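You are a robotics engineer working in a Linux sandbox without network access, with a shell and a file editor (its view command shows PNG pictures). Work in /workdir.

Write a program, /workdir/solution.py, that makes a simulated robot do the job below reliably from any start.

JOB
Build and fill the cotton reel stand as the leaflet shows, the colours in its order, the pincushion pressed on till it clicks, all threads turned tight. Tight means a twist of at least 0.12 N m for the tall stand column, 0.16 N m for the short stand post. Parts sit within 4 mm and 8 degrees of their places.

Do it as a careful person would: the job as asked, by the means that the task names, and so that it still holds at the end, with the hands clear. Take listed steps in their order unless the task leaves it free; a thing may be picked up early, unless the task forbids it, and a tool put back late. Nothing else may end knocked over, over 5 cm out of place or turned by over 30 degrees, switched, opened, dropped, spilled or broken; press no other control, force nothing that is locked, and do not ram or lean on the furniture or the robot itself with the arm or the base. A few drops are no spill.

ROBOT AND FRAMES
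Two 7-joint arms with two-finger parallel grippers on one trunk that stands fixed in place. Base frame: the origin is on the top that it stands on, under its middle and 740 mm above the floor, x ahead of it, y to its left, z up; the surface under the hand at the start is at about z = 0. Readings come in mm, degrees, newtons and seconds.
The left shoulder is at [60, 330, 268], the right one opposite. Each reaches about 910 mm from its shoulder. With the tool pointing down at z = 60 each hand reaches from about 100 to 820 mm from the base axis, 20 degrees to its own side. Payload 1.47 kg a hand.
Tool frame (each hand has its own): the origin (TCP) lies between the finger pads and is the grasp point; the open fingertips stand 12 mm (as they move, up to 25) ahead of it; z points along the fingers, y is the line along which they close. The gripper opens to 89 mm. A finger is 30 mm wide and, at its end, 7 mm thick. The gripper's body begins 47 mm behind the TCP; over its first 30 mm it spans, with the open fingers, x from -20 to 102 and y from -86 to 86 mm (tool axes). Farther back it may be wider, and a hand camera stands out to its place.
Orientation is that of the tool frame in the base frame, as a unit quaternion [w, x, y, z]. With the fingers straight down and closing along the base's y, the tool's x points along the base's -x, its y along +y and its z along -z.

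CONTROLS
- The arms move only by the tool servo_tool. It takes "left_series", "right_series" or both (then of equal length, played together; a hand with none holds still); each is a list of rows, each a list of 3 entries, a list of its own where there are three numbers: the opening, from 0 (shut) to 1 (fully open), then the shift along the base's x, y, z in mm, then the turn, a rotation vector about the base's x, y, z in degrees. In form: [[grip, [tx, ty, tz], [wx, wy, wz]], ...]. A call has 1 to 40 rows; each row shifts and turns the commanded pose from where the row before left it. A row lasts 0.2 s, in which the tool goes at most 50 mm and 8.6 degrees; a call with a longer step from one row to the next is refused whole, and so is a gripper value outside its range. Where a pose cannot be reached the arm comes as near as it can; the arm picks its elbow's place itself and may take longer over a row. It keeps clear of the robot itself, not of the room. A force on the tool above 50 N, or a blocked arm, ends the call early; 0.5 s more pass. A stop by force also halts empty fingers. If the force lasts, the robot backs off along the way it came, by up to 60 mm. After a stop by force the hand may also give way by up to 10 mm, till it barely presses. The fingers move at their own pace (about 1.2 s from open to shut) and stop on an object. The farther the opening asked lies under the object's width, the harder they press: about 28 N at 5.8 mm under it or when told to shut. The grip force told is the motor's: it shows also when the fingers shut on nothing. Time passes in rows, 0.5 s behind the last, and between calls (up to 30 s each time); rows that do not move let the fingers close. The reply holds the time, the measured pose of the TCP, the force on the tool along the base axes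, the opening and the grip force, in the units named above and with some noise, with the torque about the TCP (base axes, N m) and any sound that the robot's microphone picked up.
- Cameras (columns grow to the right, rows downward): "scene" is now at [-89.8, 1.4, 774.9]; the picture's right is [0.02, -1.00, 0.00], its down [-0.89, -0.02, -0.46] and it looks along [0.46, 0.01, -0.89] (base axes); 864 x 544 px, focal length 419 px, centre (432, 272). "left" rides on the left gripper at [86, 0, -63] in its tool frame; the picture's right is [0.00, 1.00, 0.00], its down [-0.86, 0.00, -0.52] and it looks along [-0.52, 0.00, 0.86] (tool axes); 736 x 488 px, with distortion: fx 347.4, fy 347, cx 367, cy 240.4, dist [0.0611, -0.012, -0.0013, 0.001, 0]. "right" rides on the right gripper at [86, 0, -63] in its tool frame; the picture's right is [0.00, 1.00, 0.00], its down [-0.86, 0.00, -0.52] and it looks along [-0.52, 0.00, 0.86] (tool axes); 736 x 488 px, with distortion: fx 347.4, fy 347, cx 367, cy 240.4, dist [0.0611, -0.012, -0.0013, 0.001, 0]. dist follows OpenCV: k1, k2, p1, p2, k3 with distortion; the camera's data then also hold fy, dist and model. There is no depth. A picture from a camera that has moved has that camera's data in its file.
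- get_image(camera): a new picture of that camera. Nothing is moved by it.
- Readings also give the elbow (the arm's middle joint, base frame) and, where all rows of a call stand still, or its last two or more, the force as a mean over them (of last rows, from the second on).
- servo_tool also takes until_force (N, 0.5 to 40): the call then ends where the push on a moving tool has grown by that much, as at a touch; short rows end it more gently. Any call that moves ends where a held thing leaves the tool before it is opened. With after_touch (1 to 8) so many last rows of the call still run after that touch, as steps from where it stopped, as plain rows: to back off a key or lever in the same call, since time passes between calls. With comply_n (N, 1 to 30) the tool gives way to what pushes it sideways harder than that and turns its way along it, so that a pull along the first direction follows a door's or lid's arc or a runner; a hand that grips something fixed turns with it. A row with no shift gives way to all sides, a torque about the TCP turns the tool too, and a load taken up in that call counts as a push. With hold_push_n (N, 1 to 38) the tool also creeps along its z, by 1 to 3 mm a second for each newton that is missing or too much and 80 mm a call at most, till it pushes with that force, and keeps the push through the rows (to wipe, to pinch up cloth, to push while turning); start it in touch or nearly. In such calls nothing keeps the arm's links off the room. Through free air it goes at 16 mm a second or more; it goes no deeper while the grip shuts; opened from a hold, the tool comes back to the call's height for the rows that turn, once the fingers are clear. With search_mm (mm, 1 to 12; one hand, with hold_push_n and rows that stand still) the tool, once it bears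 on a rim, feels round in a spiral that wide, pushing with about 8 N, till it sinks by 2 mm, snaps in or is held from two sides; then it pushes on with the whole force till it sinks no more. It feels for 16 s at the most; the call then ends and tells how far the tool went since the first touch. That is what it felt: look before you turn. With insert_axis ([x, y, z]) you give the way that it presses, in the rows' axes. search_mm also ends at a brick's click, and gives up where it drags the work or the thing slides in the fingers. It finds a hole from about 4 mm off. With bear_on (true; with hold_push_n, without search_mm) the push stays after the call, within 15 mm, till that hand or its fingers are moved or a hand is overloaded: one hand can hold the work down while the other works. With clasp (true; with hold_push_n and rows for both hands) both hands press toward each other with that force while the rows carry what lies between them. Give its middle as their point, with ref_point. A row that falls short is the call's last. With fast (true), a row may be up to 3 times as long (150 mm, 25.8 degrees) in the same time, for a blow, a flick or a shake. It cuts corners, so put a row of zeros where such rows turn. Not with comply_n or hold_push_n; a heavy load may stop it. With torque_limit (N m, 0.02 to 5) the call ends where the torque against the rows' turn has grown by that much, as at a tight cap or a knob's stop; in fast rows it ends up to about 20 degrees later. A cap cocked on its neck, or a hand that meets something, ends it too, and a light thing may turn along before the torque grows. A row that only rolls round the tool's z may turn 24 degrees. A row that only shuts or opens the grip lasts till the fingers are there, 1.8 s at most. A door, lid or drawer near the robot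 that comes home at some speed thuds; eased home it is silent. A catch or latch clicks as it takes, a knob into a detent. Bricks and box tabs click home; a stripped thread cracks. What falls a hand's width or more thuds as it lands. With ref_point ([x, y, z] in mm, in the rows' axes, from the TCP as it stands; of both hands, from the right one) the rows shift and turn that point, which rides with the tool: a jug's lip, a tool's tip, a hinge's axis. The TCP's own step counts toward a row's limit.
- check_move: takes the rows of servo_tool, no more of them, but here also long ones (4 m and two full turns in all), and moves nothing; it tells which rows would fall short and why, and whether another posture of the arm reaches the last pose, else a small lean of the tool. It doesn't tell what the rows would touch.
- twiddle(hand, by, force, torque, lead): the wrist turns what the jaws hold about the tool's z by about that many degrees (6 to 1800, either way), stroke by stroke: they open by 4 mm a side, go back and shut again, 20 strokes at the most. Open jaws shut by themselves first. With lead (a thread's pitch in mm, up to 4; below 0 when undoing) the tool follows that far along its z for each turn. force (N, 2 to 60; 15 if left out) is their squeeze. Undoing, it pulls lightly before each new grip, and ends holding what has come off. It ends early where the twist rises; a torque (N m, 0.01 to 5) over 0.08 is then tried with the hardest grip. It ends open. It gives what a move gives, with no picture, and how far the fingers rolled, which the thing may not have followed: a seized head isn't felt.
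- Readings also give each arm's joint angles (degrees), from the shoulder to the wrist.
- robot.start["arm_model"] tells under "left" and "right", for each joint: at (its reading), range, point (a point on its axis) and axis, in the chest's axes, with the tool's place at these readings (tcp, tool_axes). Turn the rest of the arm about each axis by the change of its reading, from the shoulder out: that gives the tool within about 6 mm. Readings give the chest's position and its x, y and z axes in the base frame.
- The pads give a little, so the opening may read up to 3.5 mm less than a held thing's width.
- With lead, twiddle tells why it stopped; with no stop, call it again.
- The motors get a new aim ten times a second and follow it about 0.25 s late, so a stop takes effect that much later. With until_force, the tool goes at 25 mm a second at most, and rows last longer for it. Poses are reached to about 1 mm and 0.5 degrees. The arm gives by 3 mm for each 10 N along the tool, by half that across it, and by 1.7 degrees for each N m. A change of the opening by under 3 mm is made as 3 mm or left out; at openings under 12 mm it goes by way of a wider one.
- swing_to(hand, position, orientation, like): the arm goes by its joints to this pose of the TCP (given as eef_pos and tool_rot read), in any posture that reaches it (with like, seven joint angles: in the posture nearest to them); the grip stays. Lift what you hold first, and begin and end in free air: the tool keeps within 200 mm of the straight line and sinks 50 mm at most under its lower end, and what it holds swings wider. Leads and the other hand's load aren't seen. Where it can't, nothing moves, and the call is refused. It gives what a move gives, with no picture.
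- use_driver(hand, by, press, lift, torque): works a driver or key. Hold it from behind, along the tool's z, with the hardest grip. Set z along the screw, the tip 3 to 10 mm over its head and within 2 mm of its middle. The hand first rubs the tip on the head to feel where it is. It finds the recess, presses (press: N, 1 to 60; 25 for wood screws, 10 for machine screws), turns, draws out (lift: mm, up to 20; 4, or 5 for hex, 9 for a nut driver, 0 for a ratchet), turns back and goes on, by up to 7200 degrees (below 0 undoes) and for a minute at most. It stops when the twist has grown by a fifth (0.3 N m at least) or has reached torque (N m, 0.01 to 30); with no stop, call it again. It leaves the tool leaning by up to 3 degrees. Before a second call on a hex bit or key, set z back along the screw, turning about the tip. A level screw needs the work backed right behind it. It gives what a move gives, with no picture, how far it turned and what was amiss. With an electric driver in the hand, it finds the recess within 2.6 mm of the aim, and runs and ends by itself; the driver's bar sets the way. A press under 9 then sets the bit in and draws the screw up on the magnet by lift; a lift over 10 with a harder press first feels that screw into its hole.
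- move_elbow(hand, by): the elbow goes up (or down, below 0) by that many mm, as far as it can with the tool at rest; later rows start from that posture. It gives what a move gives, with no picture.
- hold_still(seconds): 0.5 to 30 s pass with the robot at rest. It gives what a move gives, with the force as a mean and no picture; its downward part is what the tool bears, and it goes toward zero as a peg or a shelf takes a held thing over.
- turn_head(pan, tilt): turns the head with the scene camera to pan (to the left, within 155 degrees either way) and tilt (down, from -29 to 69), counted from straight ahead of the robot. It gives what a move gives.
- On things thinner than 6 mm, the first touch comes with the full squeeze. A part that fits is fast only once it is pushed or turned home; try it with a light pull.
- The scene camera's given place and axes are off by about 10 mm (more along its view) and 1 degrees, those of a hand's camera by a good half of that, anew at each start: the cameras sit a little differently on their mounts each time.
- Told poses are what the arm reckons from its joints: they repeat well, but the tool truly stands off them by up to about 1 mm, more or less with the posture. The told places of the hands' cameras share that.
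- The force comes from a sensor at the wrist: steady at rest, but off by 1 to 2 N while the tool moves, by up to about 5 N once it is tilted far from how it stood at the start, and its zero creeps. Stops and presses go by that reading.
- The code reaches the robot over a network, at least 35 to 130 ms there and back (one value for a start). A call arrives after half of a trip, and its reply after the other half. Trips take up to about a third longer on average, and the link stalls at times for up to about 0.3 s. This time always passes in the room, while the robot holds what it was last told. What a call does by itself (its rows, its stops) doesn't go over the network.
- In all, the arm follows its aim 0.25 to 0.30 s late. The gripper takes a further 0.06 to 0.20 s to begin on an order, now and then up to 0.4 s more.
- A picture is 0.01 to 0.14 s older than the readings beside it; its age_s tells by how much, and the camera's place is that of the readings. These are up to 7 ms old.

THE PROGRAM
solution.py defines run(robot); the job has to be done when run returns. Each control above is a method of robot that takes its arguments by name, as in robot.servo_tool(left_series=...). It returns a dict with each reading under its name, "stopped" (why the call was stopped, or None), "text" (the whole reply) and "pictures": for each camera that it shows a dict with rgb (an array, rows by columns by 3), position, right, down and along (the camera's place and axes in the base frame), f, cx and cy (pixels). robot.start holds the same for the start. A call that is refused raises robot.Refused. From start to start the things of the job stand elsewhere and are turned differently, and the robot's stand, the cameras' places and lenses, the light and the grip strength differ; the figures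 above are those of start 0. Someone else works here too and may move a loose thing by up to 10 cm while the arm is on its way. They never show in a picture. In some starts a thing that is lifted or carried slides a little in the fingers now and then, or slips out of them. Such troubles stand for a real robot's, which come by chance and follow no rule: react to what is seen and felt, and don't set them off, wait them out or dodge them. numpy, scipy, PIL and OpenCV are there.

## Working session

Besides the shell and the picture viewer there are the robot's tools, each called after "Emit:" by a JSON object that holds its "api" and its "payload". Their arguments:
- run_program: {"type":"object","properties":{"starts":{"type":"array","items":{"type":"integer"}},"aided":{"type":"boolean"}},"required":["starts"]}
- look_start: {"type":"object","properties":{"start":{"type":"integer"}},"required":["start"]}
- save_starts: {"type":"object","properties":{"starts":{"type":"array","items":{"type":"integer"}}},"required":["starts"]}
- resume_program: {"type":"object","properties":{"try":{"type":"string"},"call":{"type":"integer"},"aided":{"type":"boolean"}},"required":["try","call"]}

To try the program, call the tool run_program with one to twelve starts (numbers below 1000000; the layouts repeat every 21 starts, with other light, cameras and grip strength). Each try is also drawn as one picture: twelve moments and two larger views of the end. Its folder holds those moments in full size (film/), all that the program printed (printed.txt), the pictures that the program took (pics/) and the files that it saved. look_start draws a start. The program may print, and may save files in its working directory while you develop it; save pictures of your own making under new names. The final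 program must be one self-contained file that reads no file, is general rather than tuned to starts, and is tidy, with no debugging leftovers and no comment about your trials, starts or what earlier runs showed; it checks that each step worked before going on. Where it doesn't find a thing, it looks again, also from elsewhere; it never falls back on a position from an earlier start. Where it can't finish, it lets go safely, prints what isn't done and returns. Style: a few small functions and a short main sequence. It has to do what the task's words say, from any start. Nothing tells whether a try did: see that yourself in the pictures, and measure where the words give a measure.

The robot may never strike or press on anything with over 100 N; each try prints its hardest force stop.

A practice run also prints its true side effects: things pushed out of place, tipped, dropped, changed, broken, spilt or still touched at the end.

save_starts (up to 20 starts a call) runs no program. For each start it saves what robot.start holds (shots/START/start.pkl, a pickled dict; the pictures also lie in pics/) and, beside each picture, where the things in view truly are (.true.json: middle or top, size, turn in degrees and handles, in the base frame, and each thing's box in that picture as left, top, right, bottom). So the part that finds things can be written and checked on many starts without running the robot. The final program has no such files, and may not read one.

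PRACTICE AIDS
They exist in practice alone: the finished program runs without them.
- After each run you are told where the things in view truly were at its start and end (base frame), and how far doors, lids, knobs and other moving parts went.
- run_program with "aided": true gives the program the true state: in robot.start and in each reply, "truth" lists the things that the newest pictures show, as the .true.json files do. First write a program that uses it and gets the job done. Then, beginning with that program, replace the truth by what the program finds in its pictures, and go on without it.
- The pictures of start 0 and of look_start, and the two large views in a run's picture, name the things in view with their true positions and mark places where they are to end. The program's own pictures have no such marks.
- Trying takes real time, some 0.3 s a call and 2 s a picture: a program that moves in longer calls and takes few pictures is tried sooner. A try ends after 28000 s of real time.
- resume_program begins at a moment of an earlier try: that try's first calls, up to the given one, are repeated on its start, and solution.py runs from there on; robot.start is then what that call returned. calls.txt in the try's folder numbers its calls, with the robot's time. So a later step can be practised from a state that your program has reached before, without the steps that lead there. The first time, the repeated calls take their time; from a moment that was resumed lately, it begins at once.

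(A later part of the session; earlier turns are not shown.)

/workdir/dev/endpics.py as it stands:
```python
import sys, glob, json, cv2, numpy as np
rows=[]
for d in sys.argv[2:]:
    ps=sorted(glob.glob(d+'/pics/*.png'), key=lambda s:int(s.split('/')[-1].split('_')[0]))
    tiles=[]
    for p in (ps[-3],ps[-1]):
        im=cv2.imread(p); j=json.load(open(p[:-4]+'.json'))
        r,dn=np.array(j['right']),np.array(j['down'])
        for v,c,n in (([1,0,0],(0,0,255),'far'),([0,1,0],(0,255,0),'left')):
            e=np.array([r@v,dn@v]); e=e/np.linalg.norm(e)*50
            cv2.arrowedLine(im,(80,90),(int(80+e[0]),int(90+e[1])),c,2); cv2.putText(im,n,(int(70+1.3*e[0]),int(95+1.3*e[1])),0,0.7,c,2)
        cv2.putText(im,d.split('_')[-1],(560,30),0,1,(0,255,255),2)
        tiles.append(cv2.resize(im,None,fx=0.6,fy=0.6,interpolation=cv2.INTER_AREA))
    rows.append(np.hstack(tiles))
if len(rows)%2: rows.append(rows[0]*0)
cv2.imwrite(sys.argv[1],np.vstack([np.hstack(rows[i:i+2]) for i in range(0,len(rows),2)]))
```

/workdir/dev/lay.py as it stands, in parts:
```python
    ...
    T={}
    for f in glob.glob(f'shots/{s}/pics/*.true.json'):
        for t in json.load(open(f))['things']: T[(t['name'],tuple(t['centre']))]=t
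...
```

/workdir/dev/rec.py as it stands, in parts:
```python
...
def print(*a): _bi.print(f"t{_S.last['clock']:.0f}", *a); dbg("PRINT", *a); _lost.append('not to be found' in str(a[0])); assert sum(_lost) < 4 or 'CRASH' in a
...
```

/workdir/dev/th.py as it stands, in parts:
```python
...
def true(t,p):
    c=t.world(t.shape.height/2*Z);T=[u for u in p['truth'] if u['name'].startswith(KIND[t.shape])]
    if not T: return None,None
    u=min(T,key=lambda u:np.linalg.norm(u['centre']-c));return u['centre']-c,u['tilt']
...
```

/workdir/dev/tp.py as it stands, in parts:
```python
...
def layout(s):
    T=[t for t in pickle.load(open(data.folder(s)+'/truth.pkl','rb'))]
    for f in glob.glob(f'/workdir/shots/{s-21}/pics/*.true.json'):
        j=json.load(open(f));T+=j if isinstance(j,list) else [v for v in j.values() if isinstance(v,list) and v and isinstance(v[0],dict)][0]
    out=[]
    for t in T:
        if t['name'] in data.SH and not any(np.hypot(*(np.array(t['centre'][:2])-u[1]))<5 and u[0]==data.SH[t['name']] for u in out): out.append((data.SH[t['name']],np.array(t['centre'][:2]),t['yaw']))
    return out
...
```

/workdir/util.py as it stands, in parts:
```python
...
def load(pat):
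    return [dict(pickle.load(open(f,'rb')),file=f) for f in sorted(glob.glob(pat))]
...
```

View /workdir/tmp/e.png

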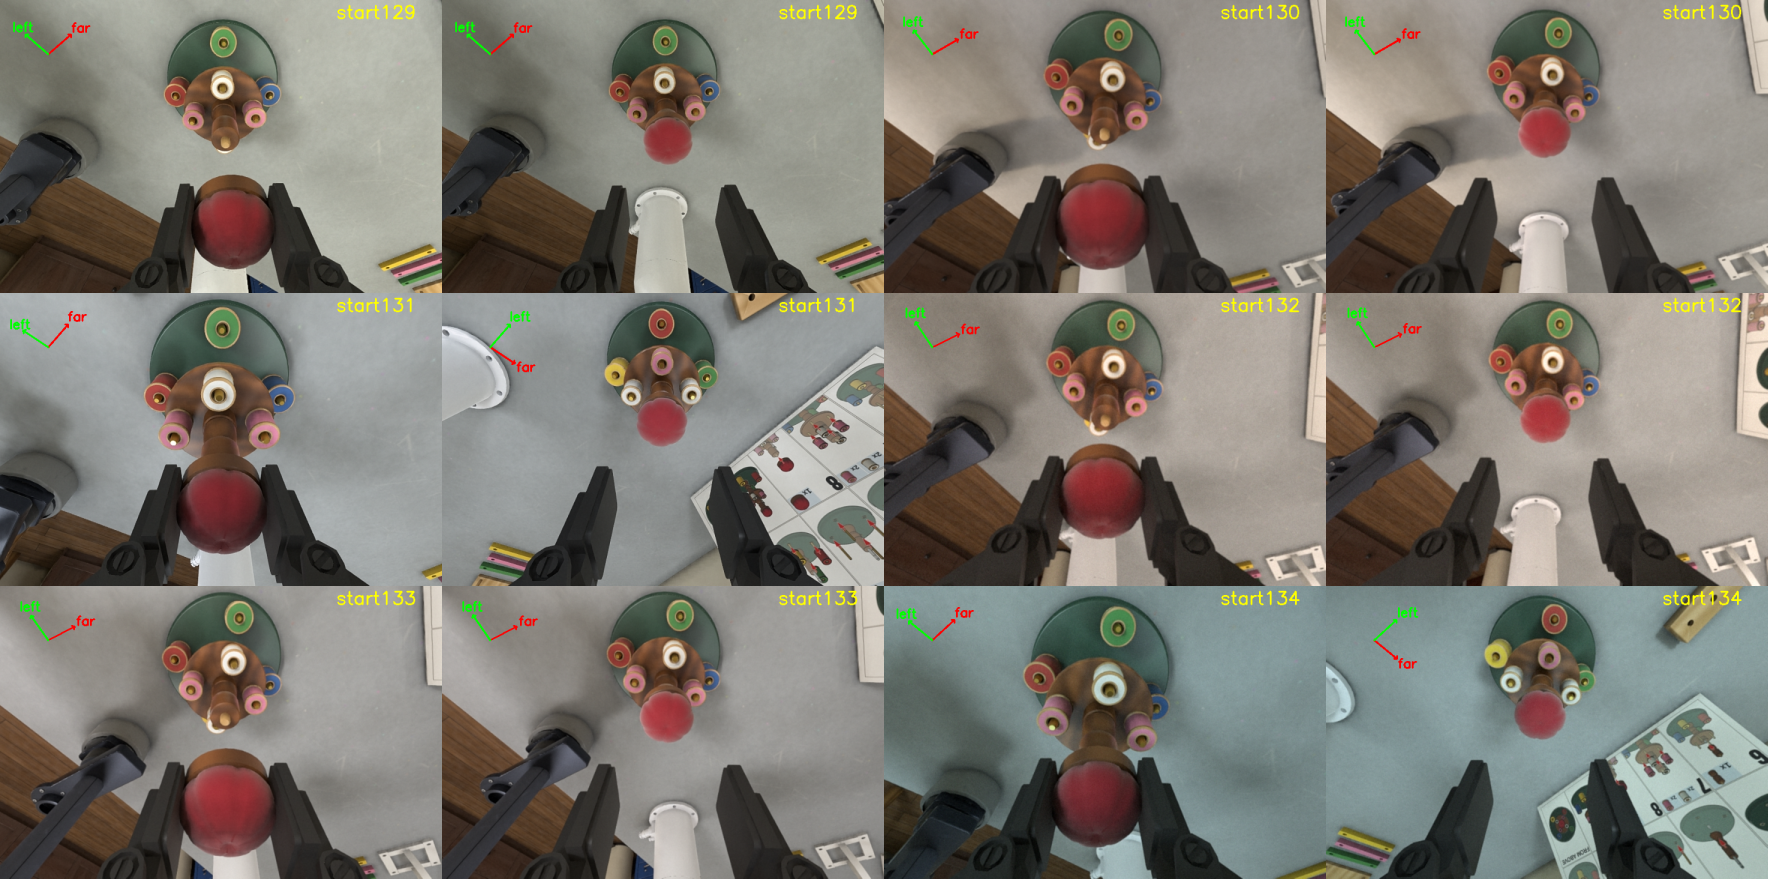

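View /workdir/runs/070_start129/film.png

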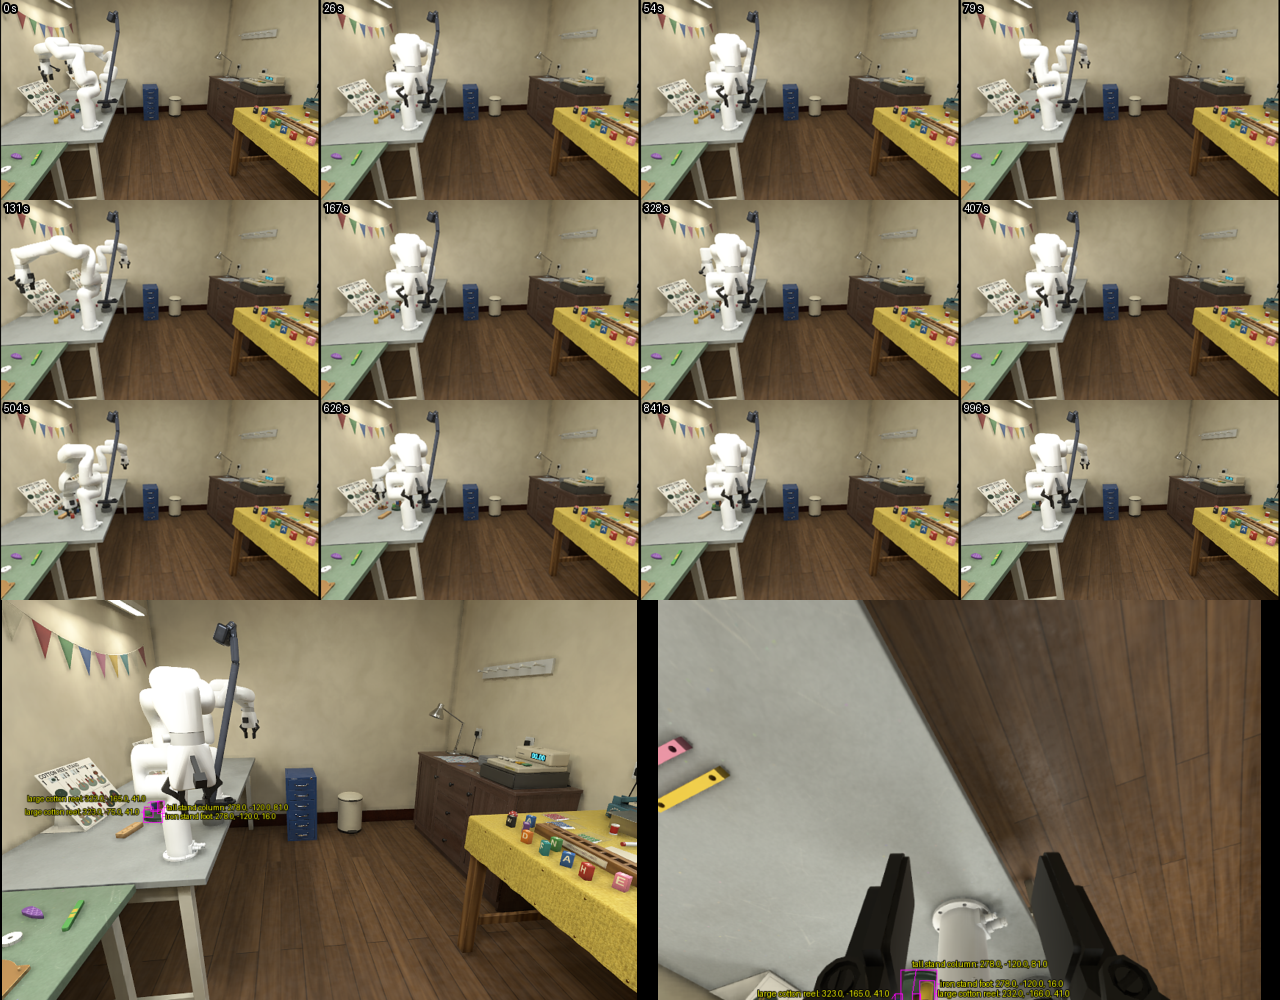

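Emit:
{"api": "run_program", "payload": {"starts": [135,136,137,138,139,140], "aided": false}}

```text
start 135: the program ran to its end; ended at 1085 s after 604 calls; force stops 0; side effects: none; picture: runs/071_start135/film.png
truly, at the start (base frame, mm): iron stand foot middle [153.0, -15.0, 16.0], turned 95.0 degrees; brass reel pin middle [381.0, 199.0, 37.0], turned 95.0 degrees; brass reel pin middle [384.0, 165.0, 37.0], turned 95.0 degrees; brass reel pin middle [386.0, 131.0, 37.0], turned 95.0 degrees; brass reel pin middle [389.0, 97.0, 37.0], turned 95.0 degrees; large cotton reel middle [113.0, -213.0, 21.0], turned 176.0 degrees; large cotton reel middle [270.0, 147.0, 21.0], turned 173.0 degrees; large cotton reel middle [401.0, -65.0, 21.0], turned 11.0 degrees; large cotton reel middle [344.0, -73.0, 21.0], turned 91.0 degrees; upper tier plate middle [403.0, -174.0, 21.0], turned 170.0 degrees; small cotton reel middle [256.0, -160.0, 14.0], turned -6.0 degrees; small cotton reel middle [328.0, 97.0, 14.0], turned -79.0 degrees; small cotton reel middle [315.0, -198.0, 14.0], turned 157.0 degrees; small cotton reel middle [500.0, -39.0, 14.0], turned -115.0 degrees; tall stand column middle [482.0, 193.0, 61.0], turned 49.0 degrees; short stand post middle [361.0, 32.0, 31.0], turned 123.0 degrees
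truly, at the end (base frame, mm): iron stand foot middle [153.0, -15.0, 16.0], turned 95.0 degrees; brass reel pin middle [194.0, 34.0, 38.0], turned 66.0 degrees; brass reel pin middle [113.0, -65.0, 38.0], turned 80.0 degrees; brass reel pin middle [202.0, -56.0, 38.0], turned 65.0 degrees; large cotton reel middle [202.0, -57.0, 41.0], turned 152.0 degrees; large cotton reel middle [194.0, 33.0, 41.0], turned 118.0 degrees; large cotton reel middle [103.0, 25.0, 41.0], turned 34.0 degrees; large cotton reel middle [113.0, -65.0, 41.0], turned 66.0 degrees; upper tier plate middle [153.0, -15.0, 126.0], turned -83.0 degrees; small cotton reel middle [179.0, -36.0, 127.0], turned 15.0 degrees; small cotton reel middle [172.0, 11.0, 127.0], turned -44.0 degrees; small cotton reel middle [126.0, 4.0, 127.0], turned -92.0 degrees; small cotton reel middle [132.0, -42.0, 127.0], turned -72.0 degrees; tall stand column middle [153.0, -15.0, 81.0], turned 36.0 degrees; short stand post middle [153.0, -15.0, 162.0], turned 123.0 degrees; pincushion middle [153.0, -15.0, 202.0], turned -142.0 degrees
the stand is built

start 136: the program ran to its end; ended at 1078 s after 602 calls; force stops 0; side effects: none; picture: runs/071_start136/film.png
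truly, at the start (base frame, mm): iron stand foot middle [316.0, 53.0, 16.0], turned -73.0 degrees; brass reel pin middle [369.0, 302.0, 37.0], turned 75.0 degrees; brass reel pin middle [360.0, 269.0, 37.0], turned 75.0 degrees; brass reel pin middle [351.0, 237.0, 37.0], turned 75.0 degrees; brass reel pin middle [343.0, 204.0, 37.0], turned 75.0 degrees; large cotton reel middle [287.0, 362.0, 21.0], turned -68.0 degrees; large cotton reel middle [176.0, 280.0, 21.0], turned 137.0 degrees; large cotton reel middle [475.0, 123.0, 21.0], turned -132.0 degrees; upper tier plate middle [465.0, 270.0, 21.0], turned 85.0 degrees; small cotton reel middle [388.0, -258.0, 14.0], turned -160.0 degrees; tall stand column middle [233.0, 212.0, 61.0], turned 125.0 degrees; short stand post middle [493.0, -24.0, 31.0], turned 72.0 degrees; pin block middle [356.0, 253.0, 11.0], turned -105.0 degrees; reel stand leaflet middle [640.0, 87.0, 133.0], turned -87.0 degrees
truly, at the end (base frame, mm): iron stand foot middle [316.0, 54.0, 16.0], turned -73.0 degrees; brass reel pin middle [372.0, 24.0, 38.0], turned 17.0 degrees; brass reel pin middle [286.0, -3.0, 38.0], turned -73.0 degrees; brass reel pin middle [259.0, 84.0, 38.0], turned 107.0 degrees; large cotton reel middle [372.0, 23.0, 41.0], turned -81.0 degrees; large cotton reel middle [345.0, 109.0, 41.0], turned 153.0 degrees; large cotton reel middle [260.0, 84.0, 41.0], turned 82.0 degrees; large cotton reel middle [285.0, -3.0, 41.0], turned -100.0 degrees; upper tier plate middle [315.0, 54.0, 126.0], turned 108.0 degrees; small cotton reel middle [286.0, 69.0, 127.0], turned -113.0 degrees; small cotton reel middle [331.0, 83.0, 127.0], turned -5.0 degrees; small cotton reel middle [301.0, 24.0, 127.0], turned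 -172.0 degrees; tall stand column middle [316.0, 54.0, 81.0], turned 59.0 degrees; short stand post middle [316.0, 54.0, 162.0], turned 158.0 degrees; pincushion middle [316.0, 54.0, 202.0], turned -87.0 degrees
the stand is built

start 137: the program ran to its end; ended at 1182 s after 612 calls; force stops 0; side effects: none; picture: runs/071_start137/film.png
truly, at the start (base frame, mm): iron stand foot middle [292.0, -7.0, 16.0], turned -90.0 degrees; brass reel pin middle [385.0, 212.0, 37.0], turned 61.0 degrees; brass reel pin middle [368.0, 182.0, 37.0], turned 61.0 degrees; brass reel pin middle [352.0, 152.0, 37.0], turned 61.0 degrees; brass reel pin middle [335.0, 123.0, 37.0], turned 61.0 degrees; large cotton reel middle [482.0, 116.0, 21.0], turned -157.0 degrees; large cotton reel middle [202.0, 268.0, 21.0], turned 92.0 degrees; large cotton reel middle [51.0, 103.0, 21.0], turned 145.0 degrees; large cotton reel middle [510.0, 252.0, 21.0], turned 25.0 degrees; upper tier plate middle [457.0, -33.0, 21.0], turned -79.0 degrees; small cotton reel middle [414.0, -171.0, 14.0], turned -85.0 degrees; short stand post middle [355.0, -163.0, 31.0], turned 139.0 degrees; pincushion middle [375.0, -243.0, 18.0], turned -99.0 degrees; reel stand leaflet middle [640.0, -31.0, 133.0], turned -89.0 degrees; pin block middle [360.0, 167.0, 11.0], turned -119.0 degrees
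truly, at the end (base frame, mm): iron stand foot middle [292.0, -7.0, 16.0], turned -90.0 degrees; brass reel pin middle [338.0, -52.0, 38.0], turned 60.0 degrees; brass reel pin middle [248.0, -53.0, 38.0], turned 75.0 degrees; brass reel pin middle [247.0, 38.0, 38.0], turned 90.0 degrees; large cotton reel middle [338.0, -52.0, 41.0], turned -171.0 degrees; large cotton reel middle [337.0, 37.0, 41.0], turned 128.0 degrees; large cotton reel middle [247.0, 38.0, 41.0], turned -140.0 degrees; large cotton reel middle [247.0, -54.0, 41.0], turned -170.0 degrees; upper tier plate middle [293.0, -7.0, 126.0], turned -87.0 degrees; small cotton reel middle [270.0, -31.0, 127.0], turned -144.0 degrees; small cotton reel middle [315.0, 17.0, 127.0], turned 58.0 degrees; tall stand column middle [292.0, -7.0, 81.0], turned 68.0 degrees; short stand post middle [292.0, -7.0, 162.0], turned 150.0 degrees
the stand is built

start 138: the program ran to its end; ended at 1187 s after 665 calls; force stops 0; side effects: none; picture: runs/071_start138/film.png
truly, at the start (base frame, mm): iron stand foot middle [253.0, -92.0, 16.0], turned 174.0 degrees; brass reel pin middle [406.0, 244.0, 37.0], turned 98.0 degrees; brass reel pin middle [410.0, 210.0, 37.0], turned 98.0 degrees; brass reel pin middle [415.0, 176.0, 37.0], turned 98.0 degrees; brass reel pin middle [420.0, 142.0, 37.0], turned 98.0 degrees; large cotton reel middle [83.0, -113.0, 21.0], turned -168.0 degrees; large cotton reel middle [493.0, 251.0, 21.0], turned 31.0 degrees; large cotton reel middle [252.0, 154.0, 21.0], turned 94.0 degrees; large cotton reel middle [158.0, 63.0, 21.0], turned 120.0 degrees; upper tier plate middle [436.0, -48.0, 21.0], turned -4.0 degrees; small cotton reel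 middle [265.0, -372.0, 14.0], turned -19.0 degrees; small cotton reel middle [399.0, -207.0, 14.0], turned 97.0 degrees; small cotton reel middle [321.0, 147.0, 14.0], turned 173.0 degrees; small cotton reel middle [364.0, -293.0, 14.0], turned -19.0 degrees; tall stand column middle [438.0, -143.0, 61.0], turned -54.0 degrees; short stand post middle [299.0, -239.0, 31.0], turned 12.0 degrees
truly, at the end (base frame, mm): iron stand foot middle [252.0, -92.0, 16.0], turned 174.0 degrees; brass reel pin middle [302.0, -52.0, 38.0], turned 58.0 degrees; brass reel pin middle [203.0, -132.0, 38.0], turned 69.0 degrees; brass reel pin middle [293.0, -141.0, 38.0], turned 98.0 degrees; large cotton reel middle [293.0, -141.0, 41.0], turned -99.0 degrees; large cotton reel middle [302.0, -53.0, 41.0], turned 70.0 degrees; large cotton reel middle [212.0, -43.0, 41.0], turned 23.0 degrees; large cotton reel middle [203.0, -131.0, 41.0], turned 113.0 degrees; upper tier plate middle [253.0, -92.0, 126.0], turned 86.0 degrees; small cotton reel middle [275.0, -117.0, 127.0], turned -55.0 degrees; small cotton reel middle [227.0, -113.0, 127.0], turned -81.0 degrees; small cotton reel middle [231.0, -66.0, 127.0], turned -134.0 degrees; small cotton reel middle [277.0, -70.0, 127.0], turned 38.0 degrees; tall stand column middle [252.0, -92.0, 81.0], turned -30.0 degrees; short stand post middle [252.0, -92.0, 162.0], turned 18.0 degrees; pincushion middle [252.0, -92.0, 202.0], turned -157.0 degrees
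the large red reel slipped out of the fingers
the stand is built

start 139: the program ran to its end; ended at 1158 s after 617 calls; force stops 0; side effects: none; picture: runs/071_start139/film.png
truly, at the start (base frame, mm): iron stand foot middle [280.0, -31.0, 16.0], turned -94.0 degrees; brass reel pin middle [346.0, 276.0, 37.0], turned 93.0 degrees; brass reel pin middle [348.0, 242.0, 37.0], turned 93.0 degrees; brass reel pin middle [350.0, 208.0, 37.0], turned 93.0 degrees; brass reel pin middle [352.0, 174.0, 37.0], turned 93.0 degrees; large cotton reel middle [271.0, 317.0, 21.0], turned 53.0 degrees; large cotton reel middle [128.0, 188.0, 21.0], turned -94.0 degrees; large cotton reel middle [109.0, -31.0, 21.0], turned -64.0 degrees; large cotton reel middle [228.0, 154.0, 21.0], turned -71.0 degrees; upper tier plate middle [447.0, -5.0, 21.0], turned 66.0 degrees; small cotton reel middle [84.0, 57.0, 14.0], turned -18.0 degrees; small cotton reel middle [168.0, 137.0, 14.0], turned 31.0 degrees; small cotton reel middle [413.0, -369.0, 14.0], turned -72.0 degrees; small cotton reel middle [378.0, -251.0, 14.0], turned 165.0 degrees; tall stand column middle [203.0, -181.0, 61.0], turned 73.0 degrees; short stand post middle [289.0, -299.0, 31.0], turned -36.0 degrees
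truly, at the end (base frame, mm): iron stand foot middle [280.0, -32.0, 16.0], turned -94.0 degrees; brass reel pin middle [237.0, 17.0, 38.0], turned 86.0 degrees; brass reel pin middle [232.0, -74.0, 38.0], turned 67.0 degrees; brass reel pin middle [322.0, -79.0, 38.0], turned 42.0 degrees; large cotton reel middle [321.0, -79.0, 41.0], turned -11.0 degrees; large cotton reel middle [327.0, 11.0, 41.0], turned -38.0 degrees; large cotton reel middle [238.0, 18.0, 41.0], turned -156.0 degrees; large cotton reel middle [232.0, -74.0, 41.0], turned -74.0 degrees; upper tier plate middle [280.0, -32.0, 126.0], turned 87.0 degrees; small cotton reel middle [258.0, -8.0, 127.0], turned 51.0 degrees; small cotton reel middle [255.0, -55.0, 127.0], turned -17.0 degrees; small cotton reel middle [302.0, -56.0, 127.0], turned -106.0 degrees; small cotton reel middle [304.0, -9.0, 127.0], turned -154.0 degrees; tall stand column middle [280.0, -32.0, 81.0], turned 85.0 degrees; short stand post middle [280.0, -32.0, 162.0], turned -19.0 degrees; pincushion middle [280.0, -32.0, 202.0], turned -77.0 degrees
the stand is built

start 140: the program ran to its end; ended at 1051 s after 598 calls; force stops 0; side effects: none; picture: runs/071_start140/film.png
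truly, at the start (base frame, mm): iron stand foot middle [270.0, -30.0, 16.0], turned -93.0 degrees; brass reel pin middle [366.0, 259.0, 37.0], turned 76.0 degrees; brass reel pin middle [357.0, 226.0, 37.0], turned 76.0 degrees; brass reel pin middle [349.0, 193.0, 37.0], turned 76.0 degrees; brass reel pin middle [341.0, 160.0, 37.0], turned 76.0 degrees; large cotton reel middle [488.0, 141.0, 21.0], turned 103.0 degrees; large cotton reel middle [265.0, 129.0, 21.0], turned -110.0 degrees; large cotton reel middle [89.0, 223.0, 21.0], turned -75.0 degrees; large cotton reel middle [167.0, 233.0, 21.0], turned 80.0 degrees; upper tier plate middle [445.0, -21.0, 21.0], turned 168.0 degrees; small cotton reel middle [421.0, 93.0, 14.0], turned 170.0 degrees; small cotton reel middle [237.0, -176.0, 14.0], turned -36.0 degrees; small cotton reel middle [126.0, -20.0, 14.0], turned 30.0 degrees; small cotton reel middle [106.0, -216.0, 14.0], turned 57.0 degrees; tall stand column middle [133.0, 64.0, 61.0], turned 111.0 degrees; short stand post middle [450.0, -295.0, 31.0], turned 81.0 degrees
truly, at the end (base frame, mm): iron stand foot middle [270.0, -30.0, 16.0], turned -94.0 degrees; brass reel pin middle [312.0, -78.0, 38.0], turned 11.0 degrees; brass reel pin middle [222.0, -72.0, 38.0], turned 56.0 degrees; brass reel pin middle [318.0, 13.0, 38.0], turned 71.0 degrees; large cotton reel middle [312.0, -78.0, 41.0], turned 176.0 degrees; large cotton reel middle [318.0, 12.0, 41.0], turned -174.0 degrees; large cotton reel middle [227.0, 18.0, 41.0], turned 57.0 degrees; large cotton reel middle [222.0, -73.0, 41.0], turned 32.0 degrees; upper tier plate middle [270.0, -29.0, 126.0], turned 178.0 degrees; small cotton reel middle [247.0, -6.0, 127.0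], turned -118.0 degrees; small cotton reel middle [246.0, -53.0, 127.0], turned -83.0 degrees; small cotton reel middle [293.0, -54.0, 127.0], turned 71.0 degrees; small cotton reel middle [294.0, -7.0, 127.0], turned 24.0 degrees; tall stand column middle [270.0, -30.0, 81.0], turned 123.0 degrees; short stand post middle [270.0, -30.0, 162.0], turned 56.0 degrees; pincushion middle [270.0, -30.0, 202.0], turned -165.0 degrees
the stand is built
```

```bash
cd /workdir && python3 dev/endpics.py tmp/e.png runs/071_start1* && for d in runs/071_start1*; do echo $d; cat $d/printed.txt; done; ls runs/071_start138; ls runs/071_start138/pics | wc -l; cat dev/mont.py; grep -n -i -E "snap|click|thud|crack" runs/071_start138/calls.txt | head; head -20 runs/071_start138/calls.txt
```

```text
runs/071_start135
the stand is built
runs/071_start136
the stand is built
runs/071_start137
the stand is built
runs/071_start138
the large red reel slipped out of the fingers
the stand is built
runs/071_start139
the stand is built
runs/071_start140
the stand is built
calls.txt
film
film.png
pics
printed.txt
solution.py
250
import sys, glob, cv2, numpy as np
out,d,lo,hi=sys.argv[1],sys.argv[2],int(sys.argv[3]),int(sys.argv[4]); sc=float(sys.argv[5]) if len(sys.argv)>5 else 0.5
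num=lambda s:int(s.split('/')[-1].split('_')[0])
ps=[p for p in sorted(glob.glob(d+'/pics/*.png'),key=num) if lo<=num(p)<=hi and 'scene' not in p]
t=[]
for p in ps:
    im=cv2.resize(cv2.imread(p),None,fx=sc,fy=sc,interpolation=cv2.INTER_AREA); cv2.putText(im,p.split('/')[-1][:-4],(4,16),0,0.55,(0,255,255),2); t.append(im)
n=max(1,int(1500/t[0].shape[1]))
while len(t)%n: t.append(t[0]*0)
cv2.imwrite(out,np.vstack([np.hstack(t[i:i+n]) for i in range(0,len(t),n)])); print(len(ps))
1 3.6 s swing_to
2 6.6 s swing_to
3 7.4 s servo_tool
4 11.2 s swing_to
5 12.3 s hold_still
6 12.3 s get_image
7 14.8 s swing_to
8 15.8 s hold_still
9 16.0 s get_image
10 18.4 s swing_to
11 19.5 s hold_still
12 19.6 s get_image
13 22.1 s swing_to
14 23.8 s swing_to
15 26.2 s swing_to
16 27.3 s hold_still
17 27.4 s get_image
18 29.8 s swing_to
19 30.9 s hold_still
20 30.9 s get_image
```

View /workdir/tmp/e.png

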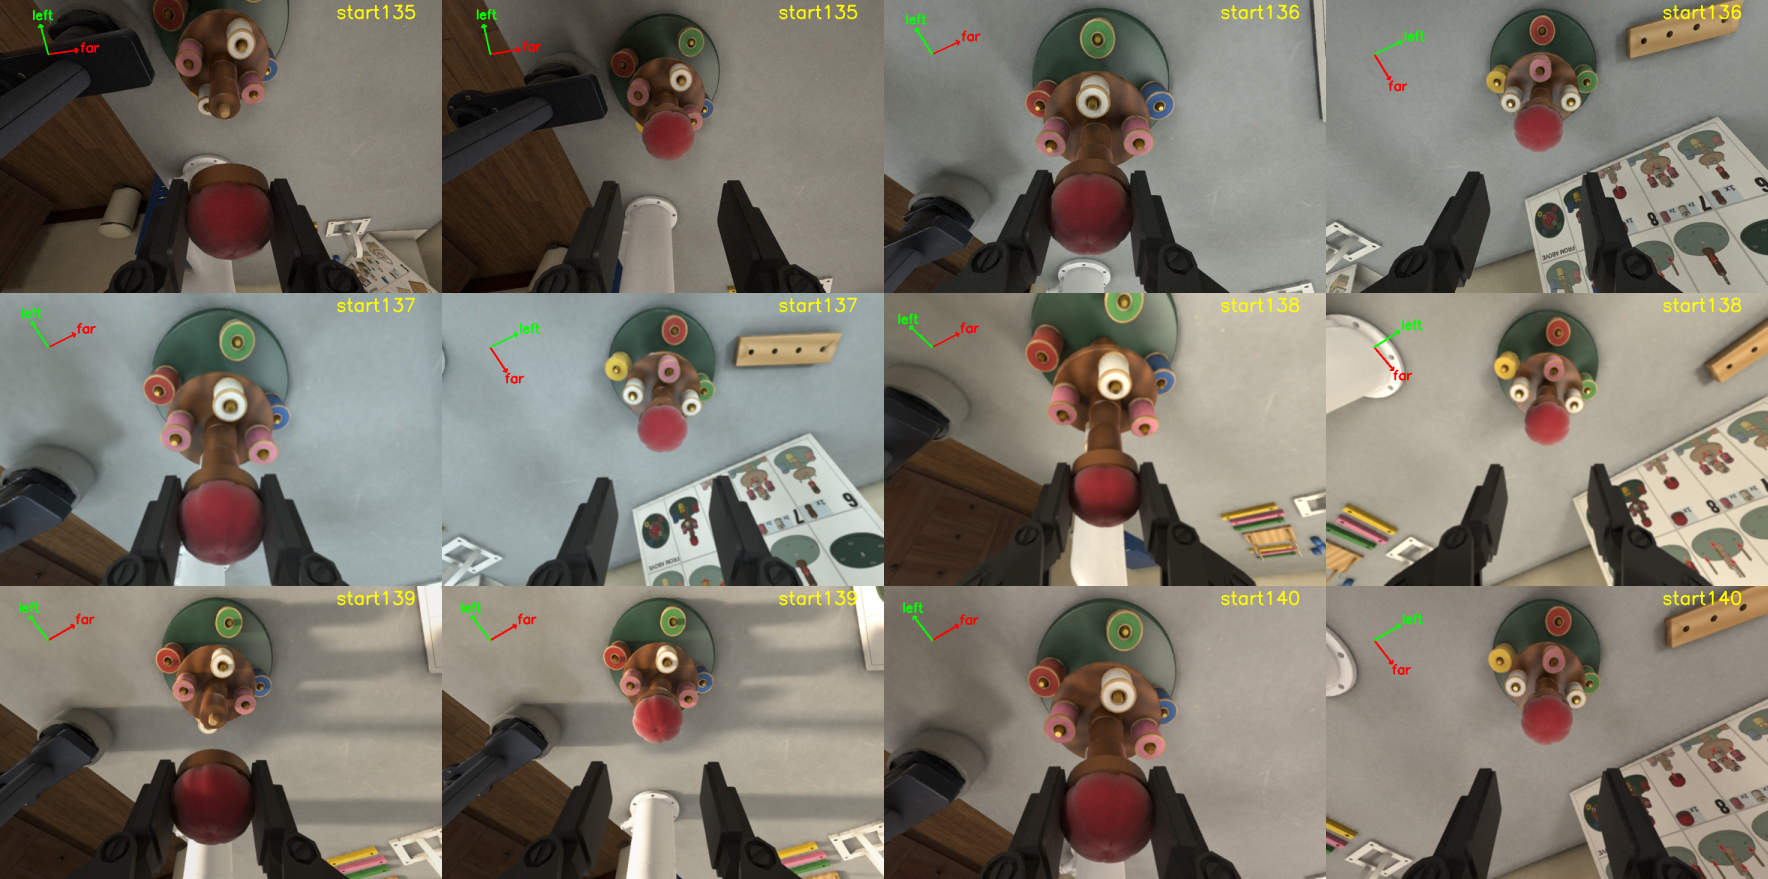

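```bash
cd /workdir && python3 dev/mont.py tmp/m.png runs/071_start138 52 80 0.4; ls runs/071_start138/pics | head -8; ls shots | wc -l; cat runs/071_start138/pics/001_*.json | head -40
```

```text
6
000_left.json
000_left.png
000_right.json
000_right.png
000_scene.json
000_scene.png
008_left.json
008_left.png
60cat: 'runs/071_start138/pics/001_*.json': No such file or directory
```

View /workdir/tmp/m.png

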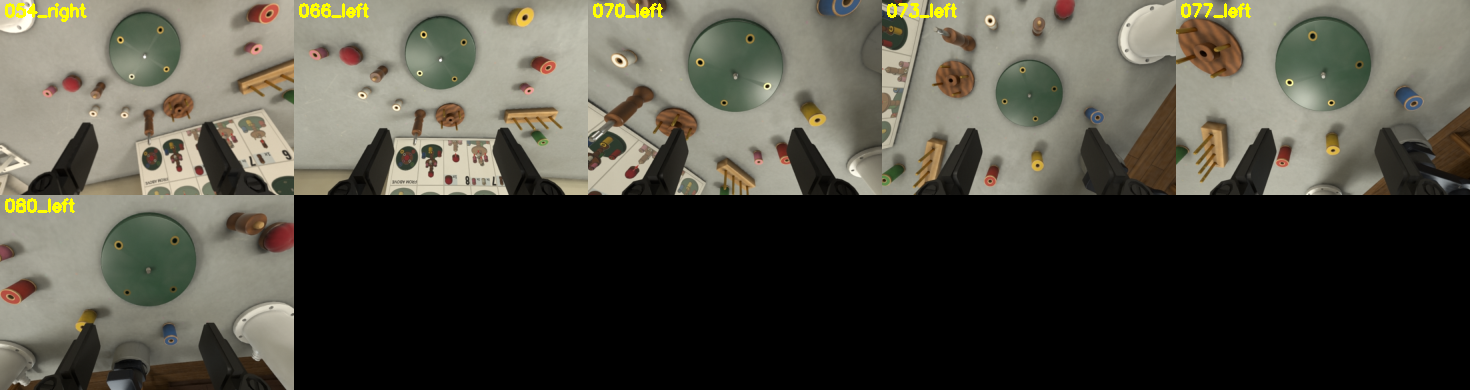

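```bash
cd /workdir && python3 dev/mont.py tmp/m.png runs/071_start138 315 440 0.4
cat > tmp/leaf.py <<'EOF'
import glob, json, cv2, numpy as np, sys
tiles=[]
for s in range(200,221):
    d=f'shots/{s}/pics'
    js=glob.glob(d+'/*scene*.true.json')
    if not js: continue
    t=json.load(open(js[0]))
    things=t if isinstance(t,list) else t.get('things',t)
    im=cv2.imread(js[0].replace('.true.json','.png'))
    leaf=[x for x in things if 'leaflet' in json.dumps(x)]
    if not leaf: print('none',s); continue
    box=[v for k,v in leaf[0].items() if 'box' in k][0]
    l,tp,r,b=[int(v) for v in box]
    c=im[max(tp,0):b,max(l,0):r]
    c=cv2.resize(c,(500,int(500*c.shape[0]/c.shape[1])),interpolation=cv2.INTER_CUBIC)
    o=np.zeros((300,500,3),np.uint8); o[:min(300,c.shape[0])]=c[:300]
    cv2.putText(o,str(s),(4,20),0,0.7,(0,0,255),2); tiles.append(o)
while len(tiles)%4: tiles.append(tiles[0]*0)
cv2.imwrite('tmp/leaf.png',np.vstack([np.hstack(tiles[i:i+4]) for i in range(0,len(tiles),4)]))
print(len(tiles))
EOF
python3 tmp/leaf.py
```

```text
27
none 201
none 206
none 207
none 208
none 209
none 210
none 212
none 213
none 214
none 215
none 218
none 219
12
```

View /workdir/tmp/m.png

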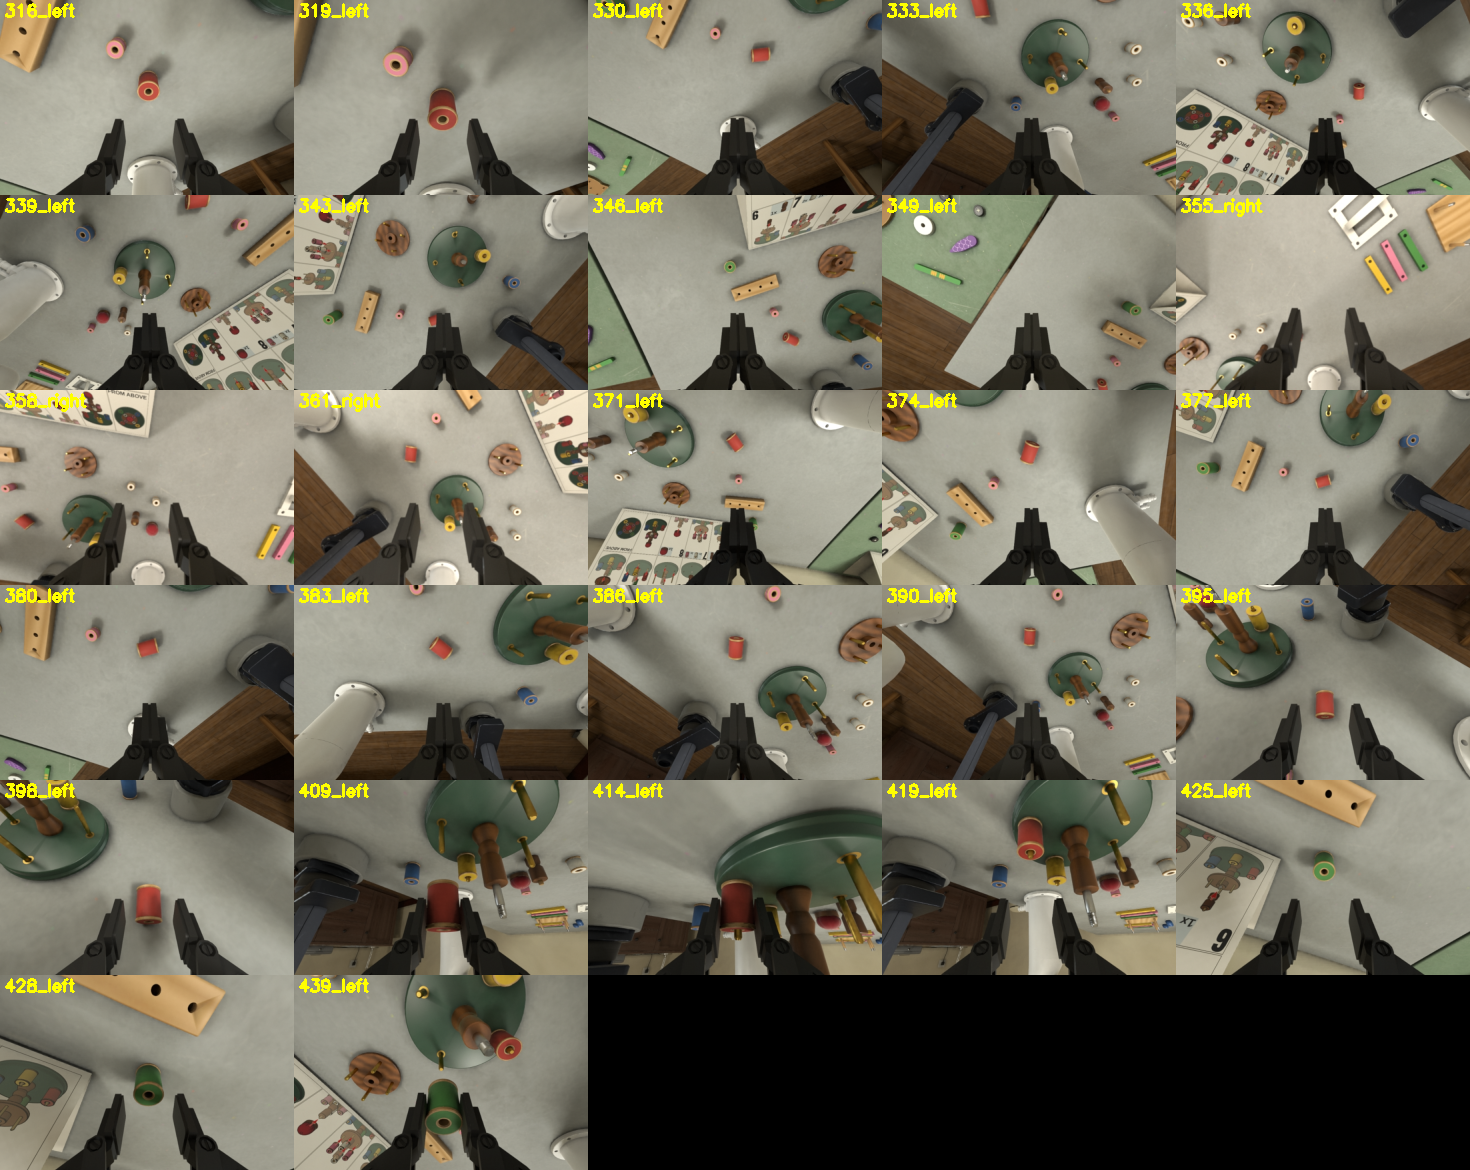

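View /workdir/tmp/leaf.png

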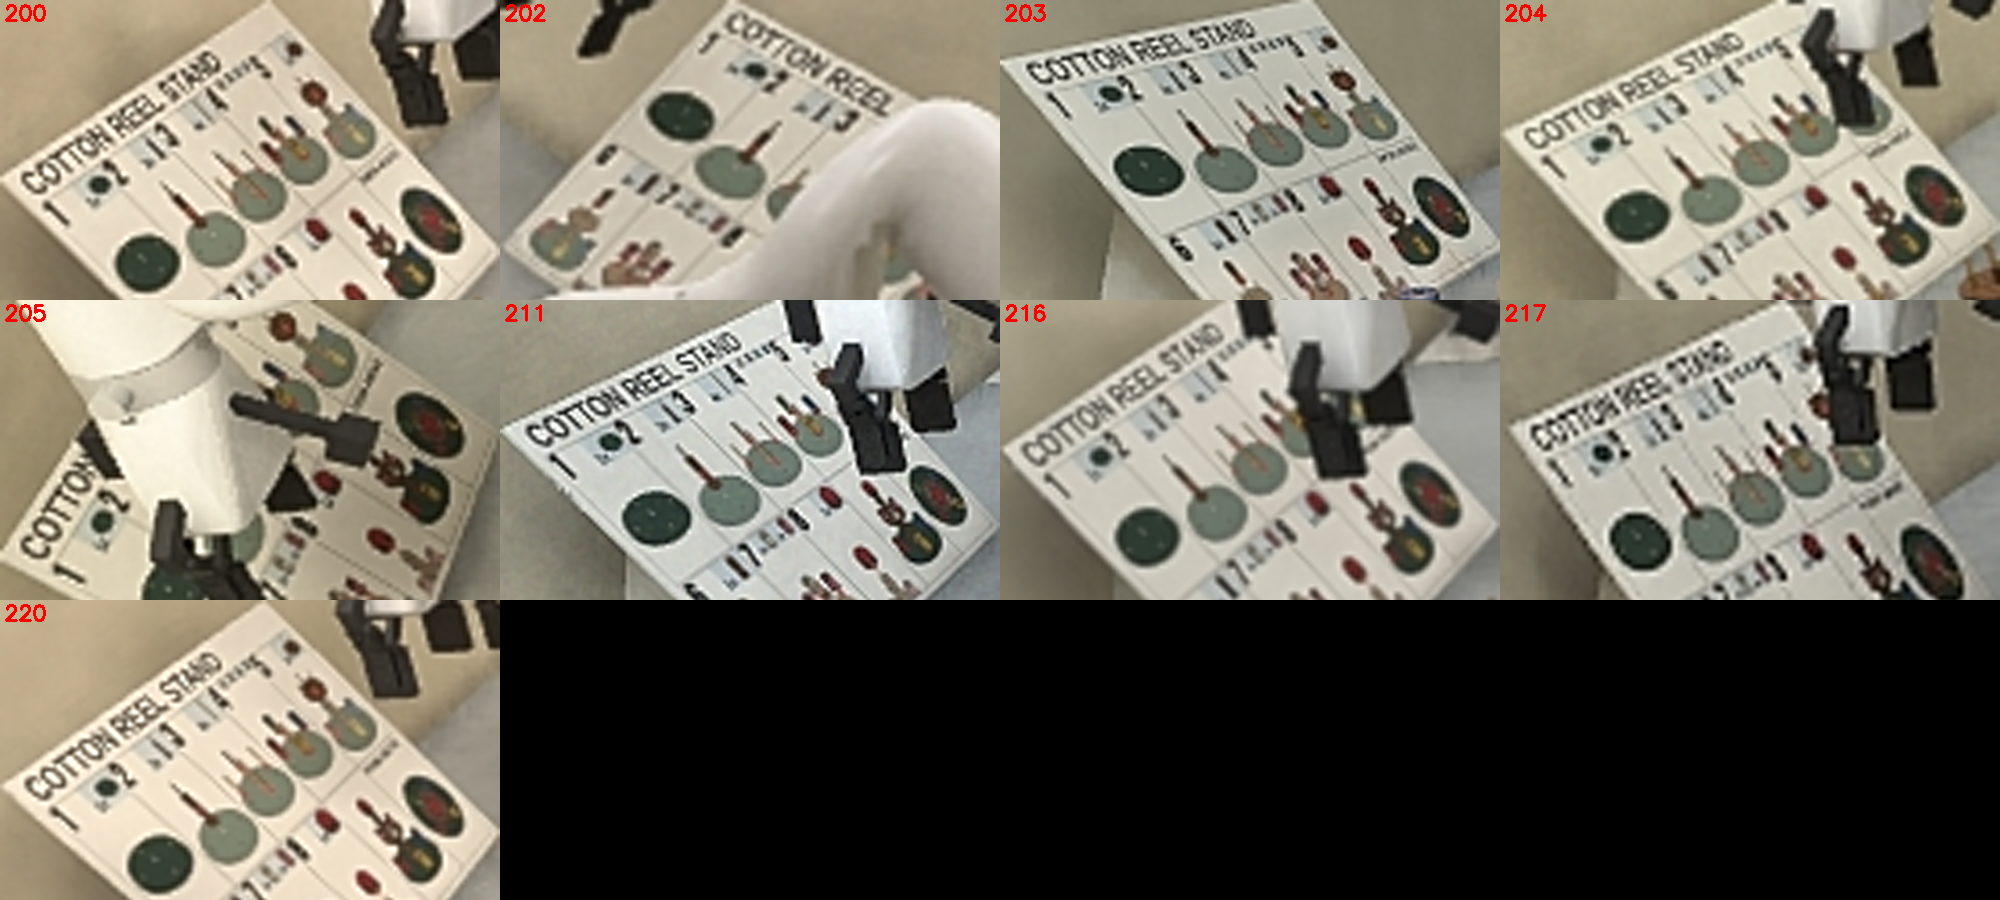

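```bash
cd /workdir && cat runs/071_start138/pics/008_left.json | head -c 900; cat > tmp/leaf2.py <<'EOF'
import glob, json, cv2, numpy as np
sift=cv2.SIFT_create(3000)
ref=cv2.imread('runs/071_start138/pics/358_right.png')
cv2.imwrite('tmp/ref.png',cv2.resize(ref,None,fx=2,fy=2))
EOF
python3 tmp/leaf2.py; ls runs/071_start138/pics/*.png | head -12; python3 dev/mont.py tmp/m.png runs/071_start138 1 35 0.6
```

```text
{"position": [298.6, -82.2, 409.8], "right": [-0.8663, -0.4997, 0.0003], "down": [-0.4796, 0.8318, 0.2796], "along": [-0.14, 0.2421, -0.9601], "f": 347.4, "cx": 367.0, "cy": 240.4, "fy": 347.0, "dist": [0.0611, -0.012, -0.0013, 0.001, 0], "model": "radial", "age_s": 0.018}runs/071_start138/pics/000_left.png
runs/071_start138/pics/000_right.png
runs/071_start138/pics/000_scene.png
runs/071_start138/pics/008_left.png
runs/071_start138/pics/011_left.png
runs/071_start138/pics/015_left.png
runs/071_start138/pics/021_right.png
runs/071_start138/pics/025_right.png
runs/071_start138/pics/028_right.png
runs/071_start138/pics/033_right.png
runs/071_start138/pics/037_right.png
runs/071_start138/pics/040_right.png
7
```

View /workdir/tmp/m.png

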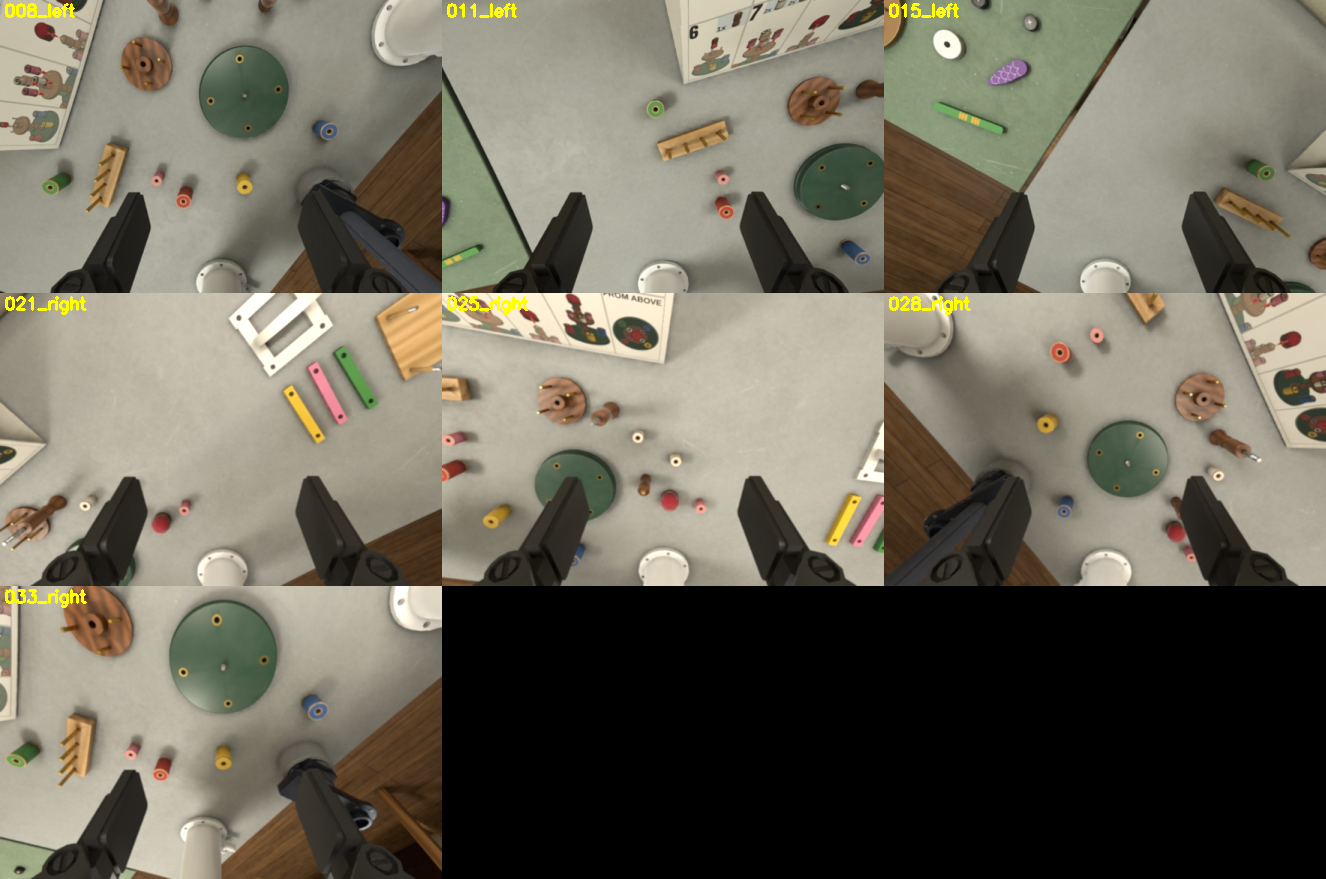

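```bash
cd /workdir && cat > tmp/leaf2.py <<'EOF'
import glob, cv2, numpy as np
sift=cv2.SIFT_create(0,3,0.02)
up=lambda im:cv2.resize(im,None,fx=2,fy=2,interpolation=cv2.INTER_CUBIC)
ref=up(cv2.imread('runs/071_start138/pics/025_right.png'))
mask=np.zeros(ref.shape[:2],np.uint8); cv2.fillConvexPoly(mask,np.int32([[0,0],[760,0],[735,220],[0,95]]),255)
kr,dr=sift.detectAndCompute(ref,mask)
tiles=[]
for s in range(120,141):
    d=sorted(glob.glob(f'runs/0[67]*_start{s}'))[0]
    best=None
    for p in sorted(glob.glob(d+'/pics/*.png'))[3:16]:
        im=up(cv2.imread(p)); k,de=sift.detectAndCompute(im,None)
        m=[a for a,b in cv2.BFMatcher().knnMatch(dr,de,k=2) if a.distance<0.75*b.distance]
        if len(m)<8: continue
        H,inl=cv2.findHomography(np.float32([k[a.trainIdx].pt for a in m]),np.float32([kr[a.queryIdx].pt for a in m]),cv2.RANSAC,3)
        if H is None: continue
        w=cv2.warpPerspective(im,H,(800,240))[:,380:780]
        cover=(w[60:210,160:360].sum(2)>0).mean()
        score=inl.sum()*cover**6
        if best is None or score>best[0]: best=(score,w)
    w=best[1].copy() if best else np.zeros((240,400,3),np.uint8)
    cv2.putText(w,str(s),(4,232),0,0.7,(0,0,255),2); tiles.append(w)
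while len(tiles)%5: tiles.append(tiles[0]*0)
cv2.imwrite('tmp/leaf.png',np.vstack([np.hstack(tiles[i:i+5]) for i in range(0,len(tiles),5)]))
EOF
python3 tmp/leaf2.py
```

```text
(no output)
```

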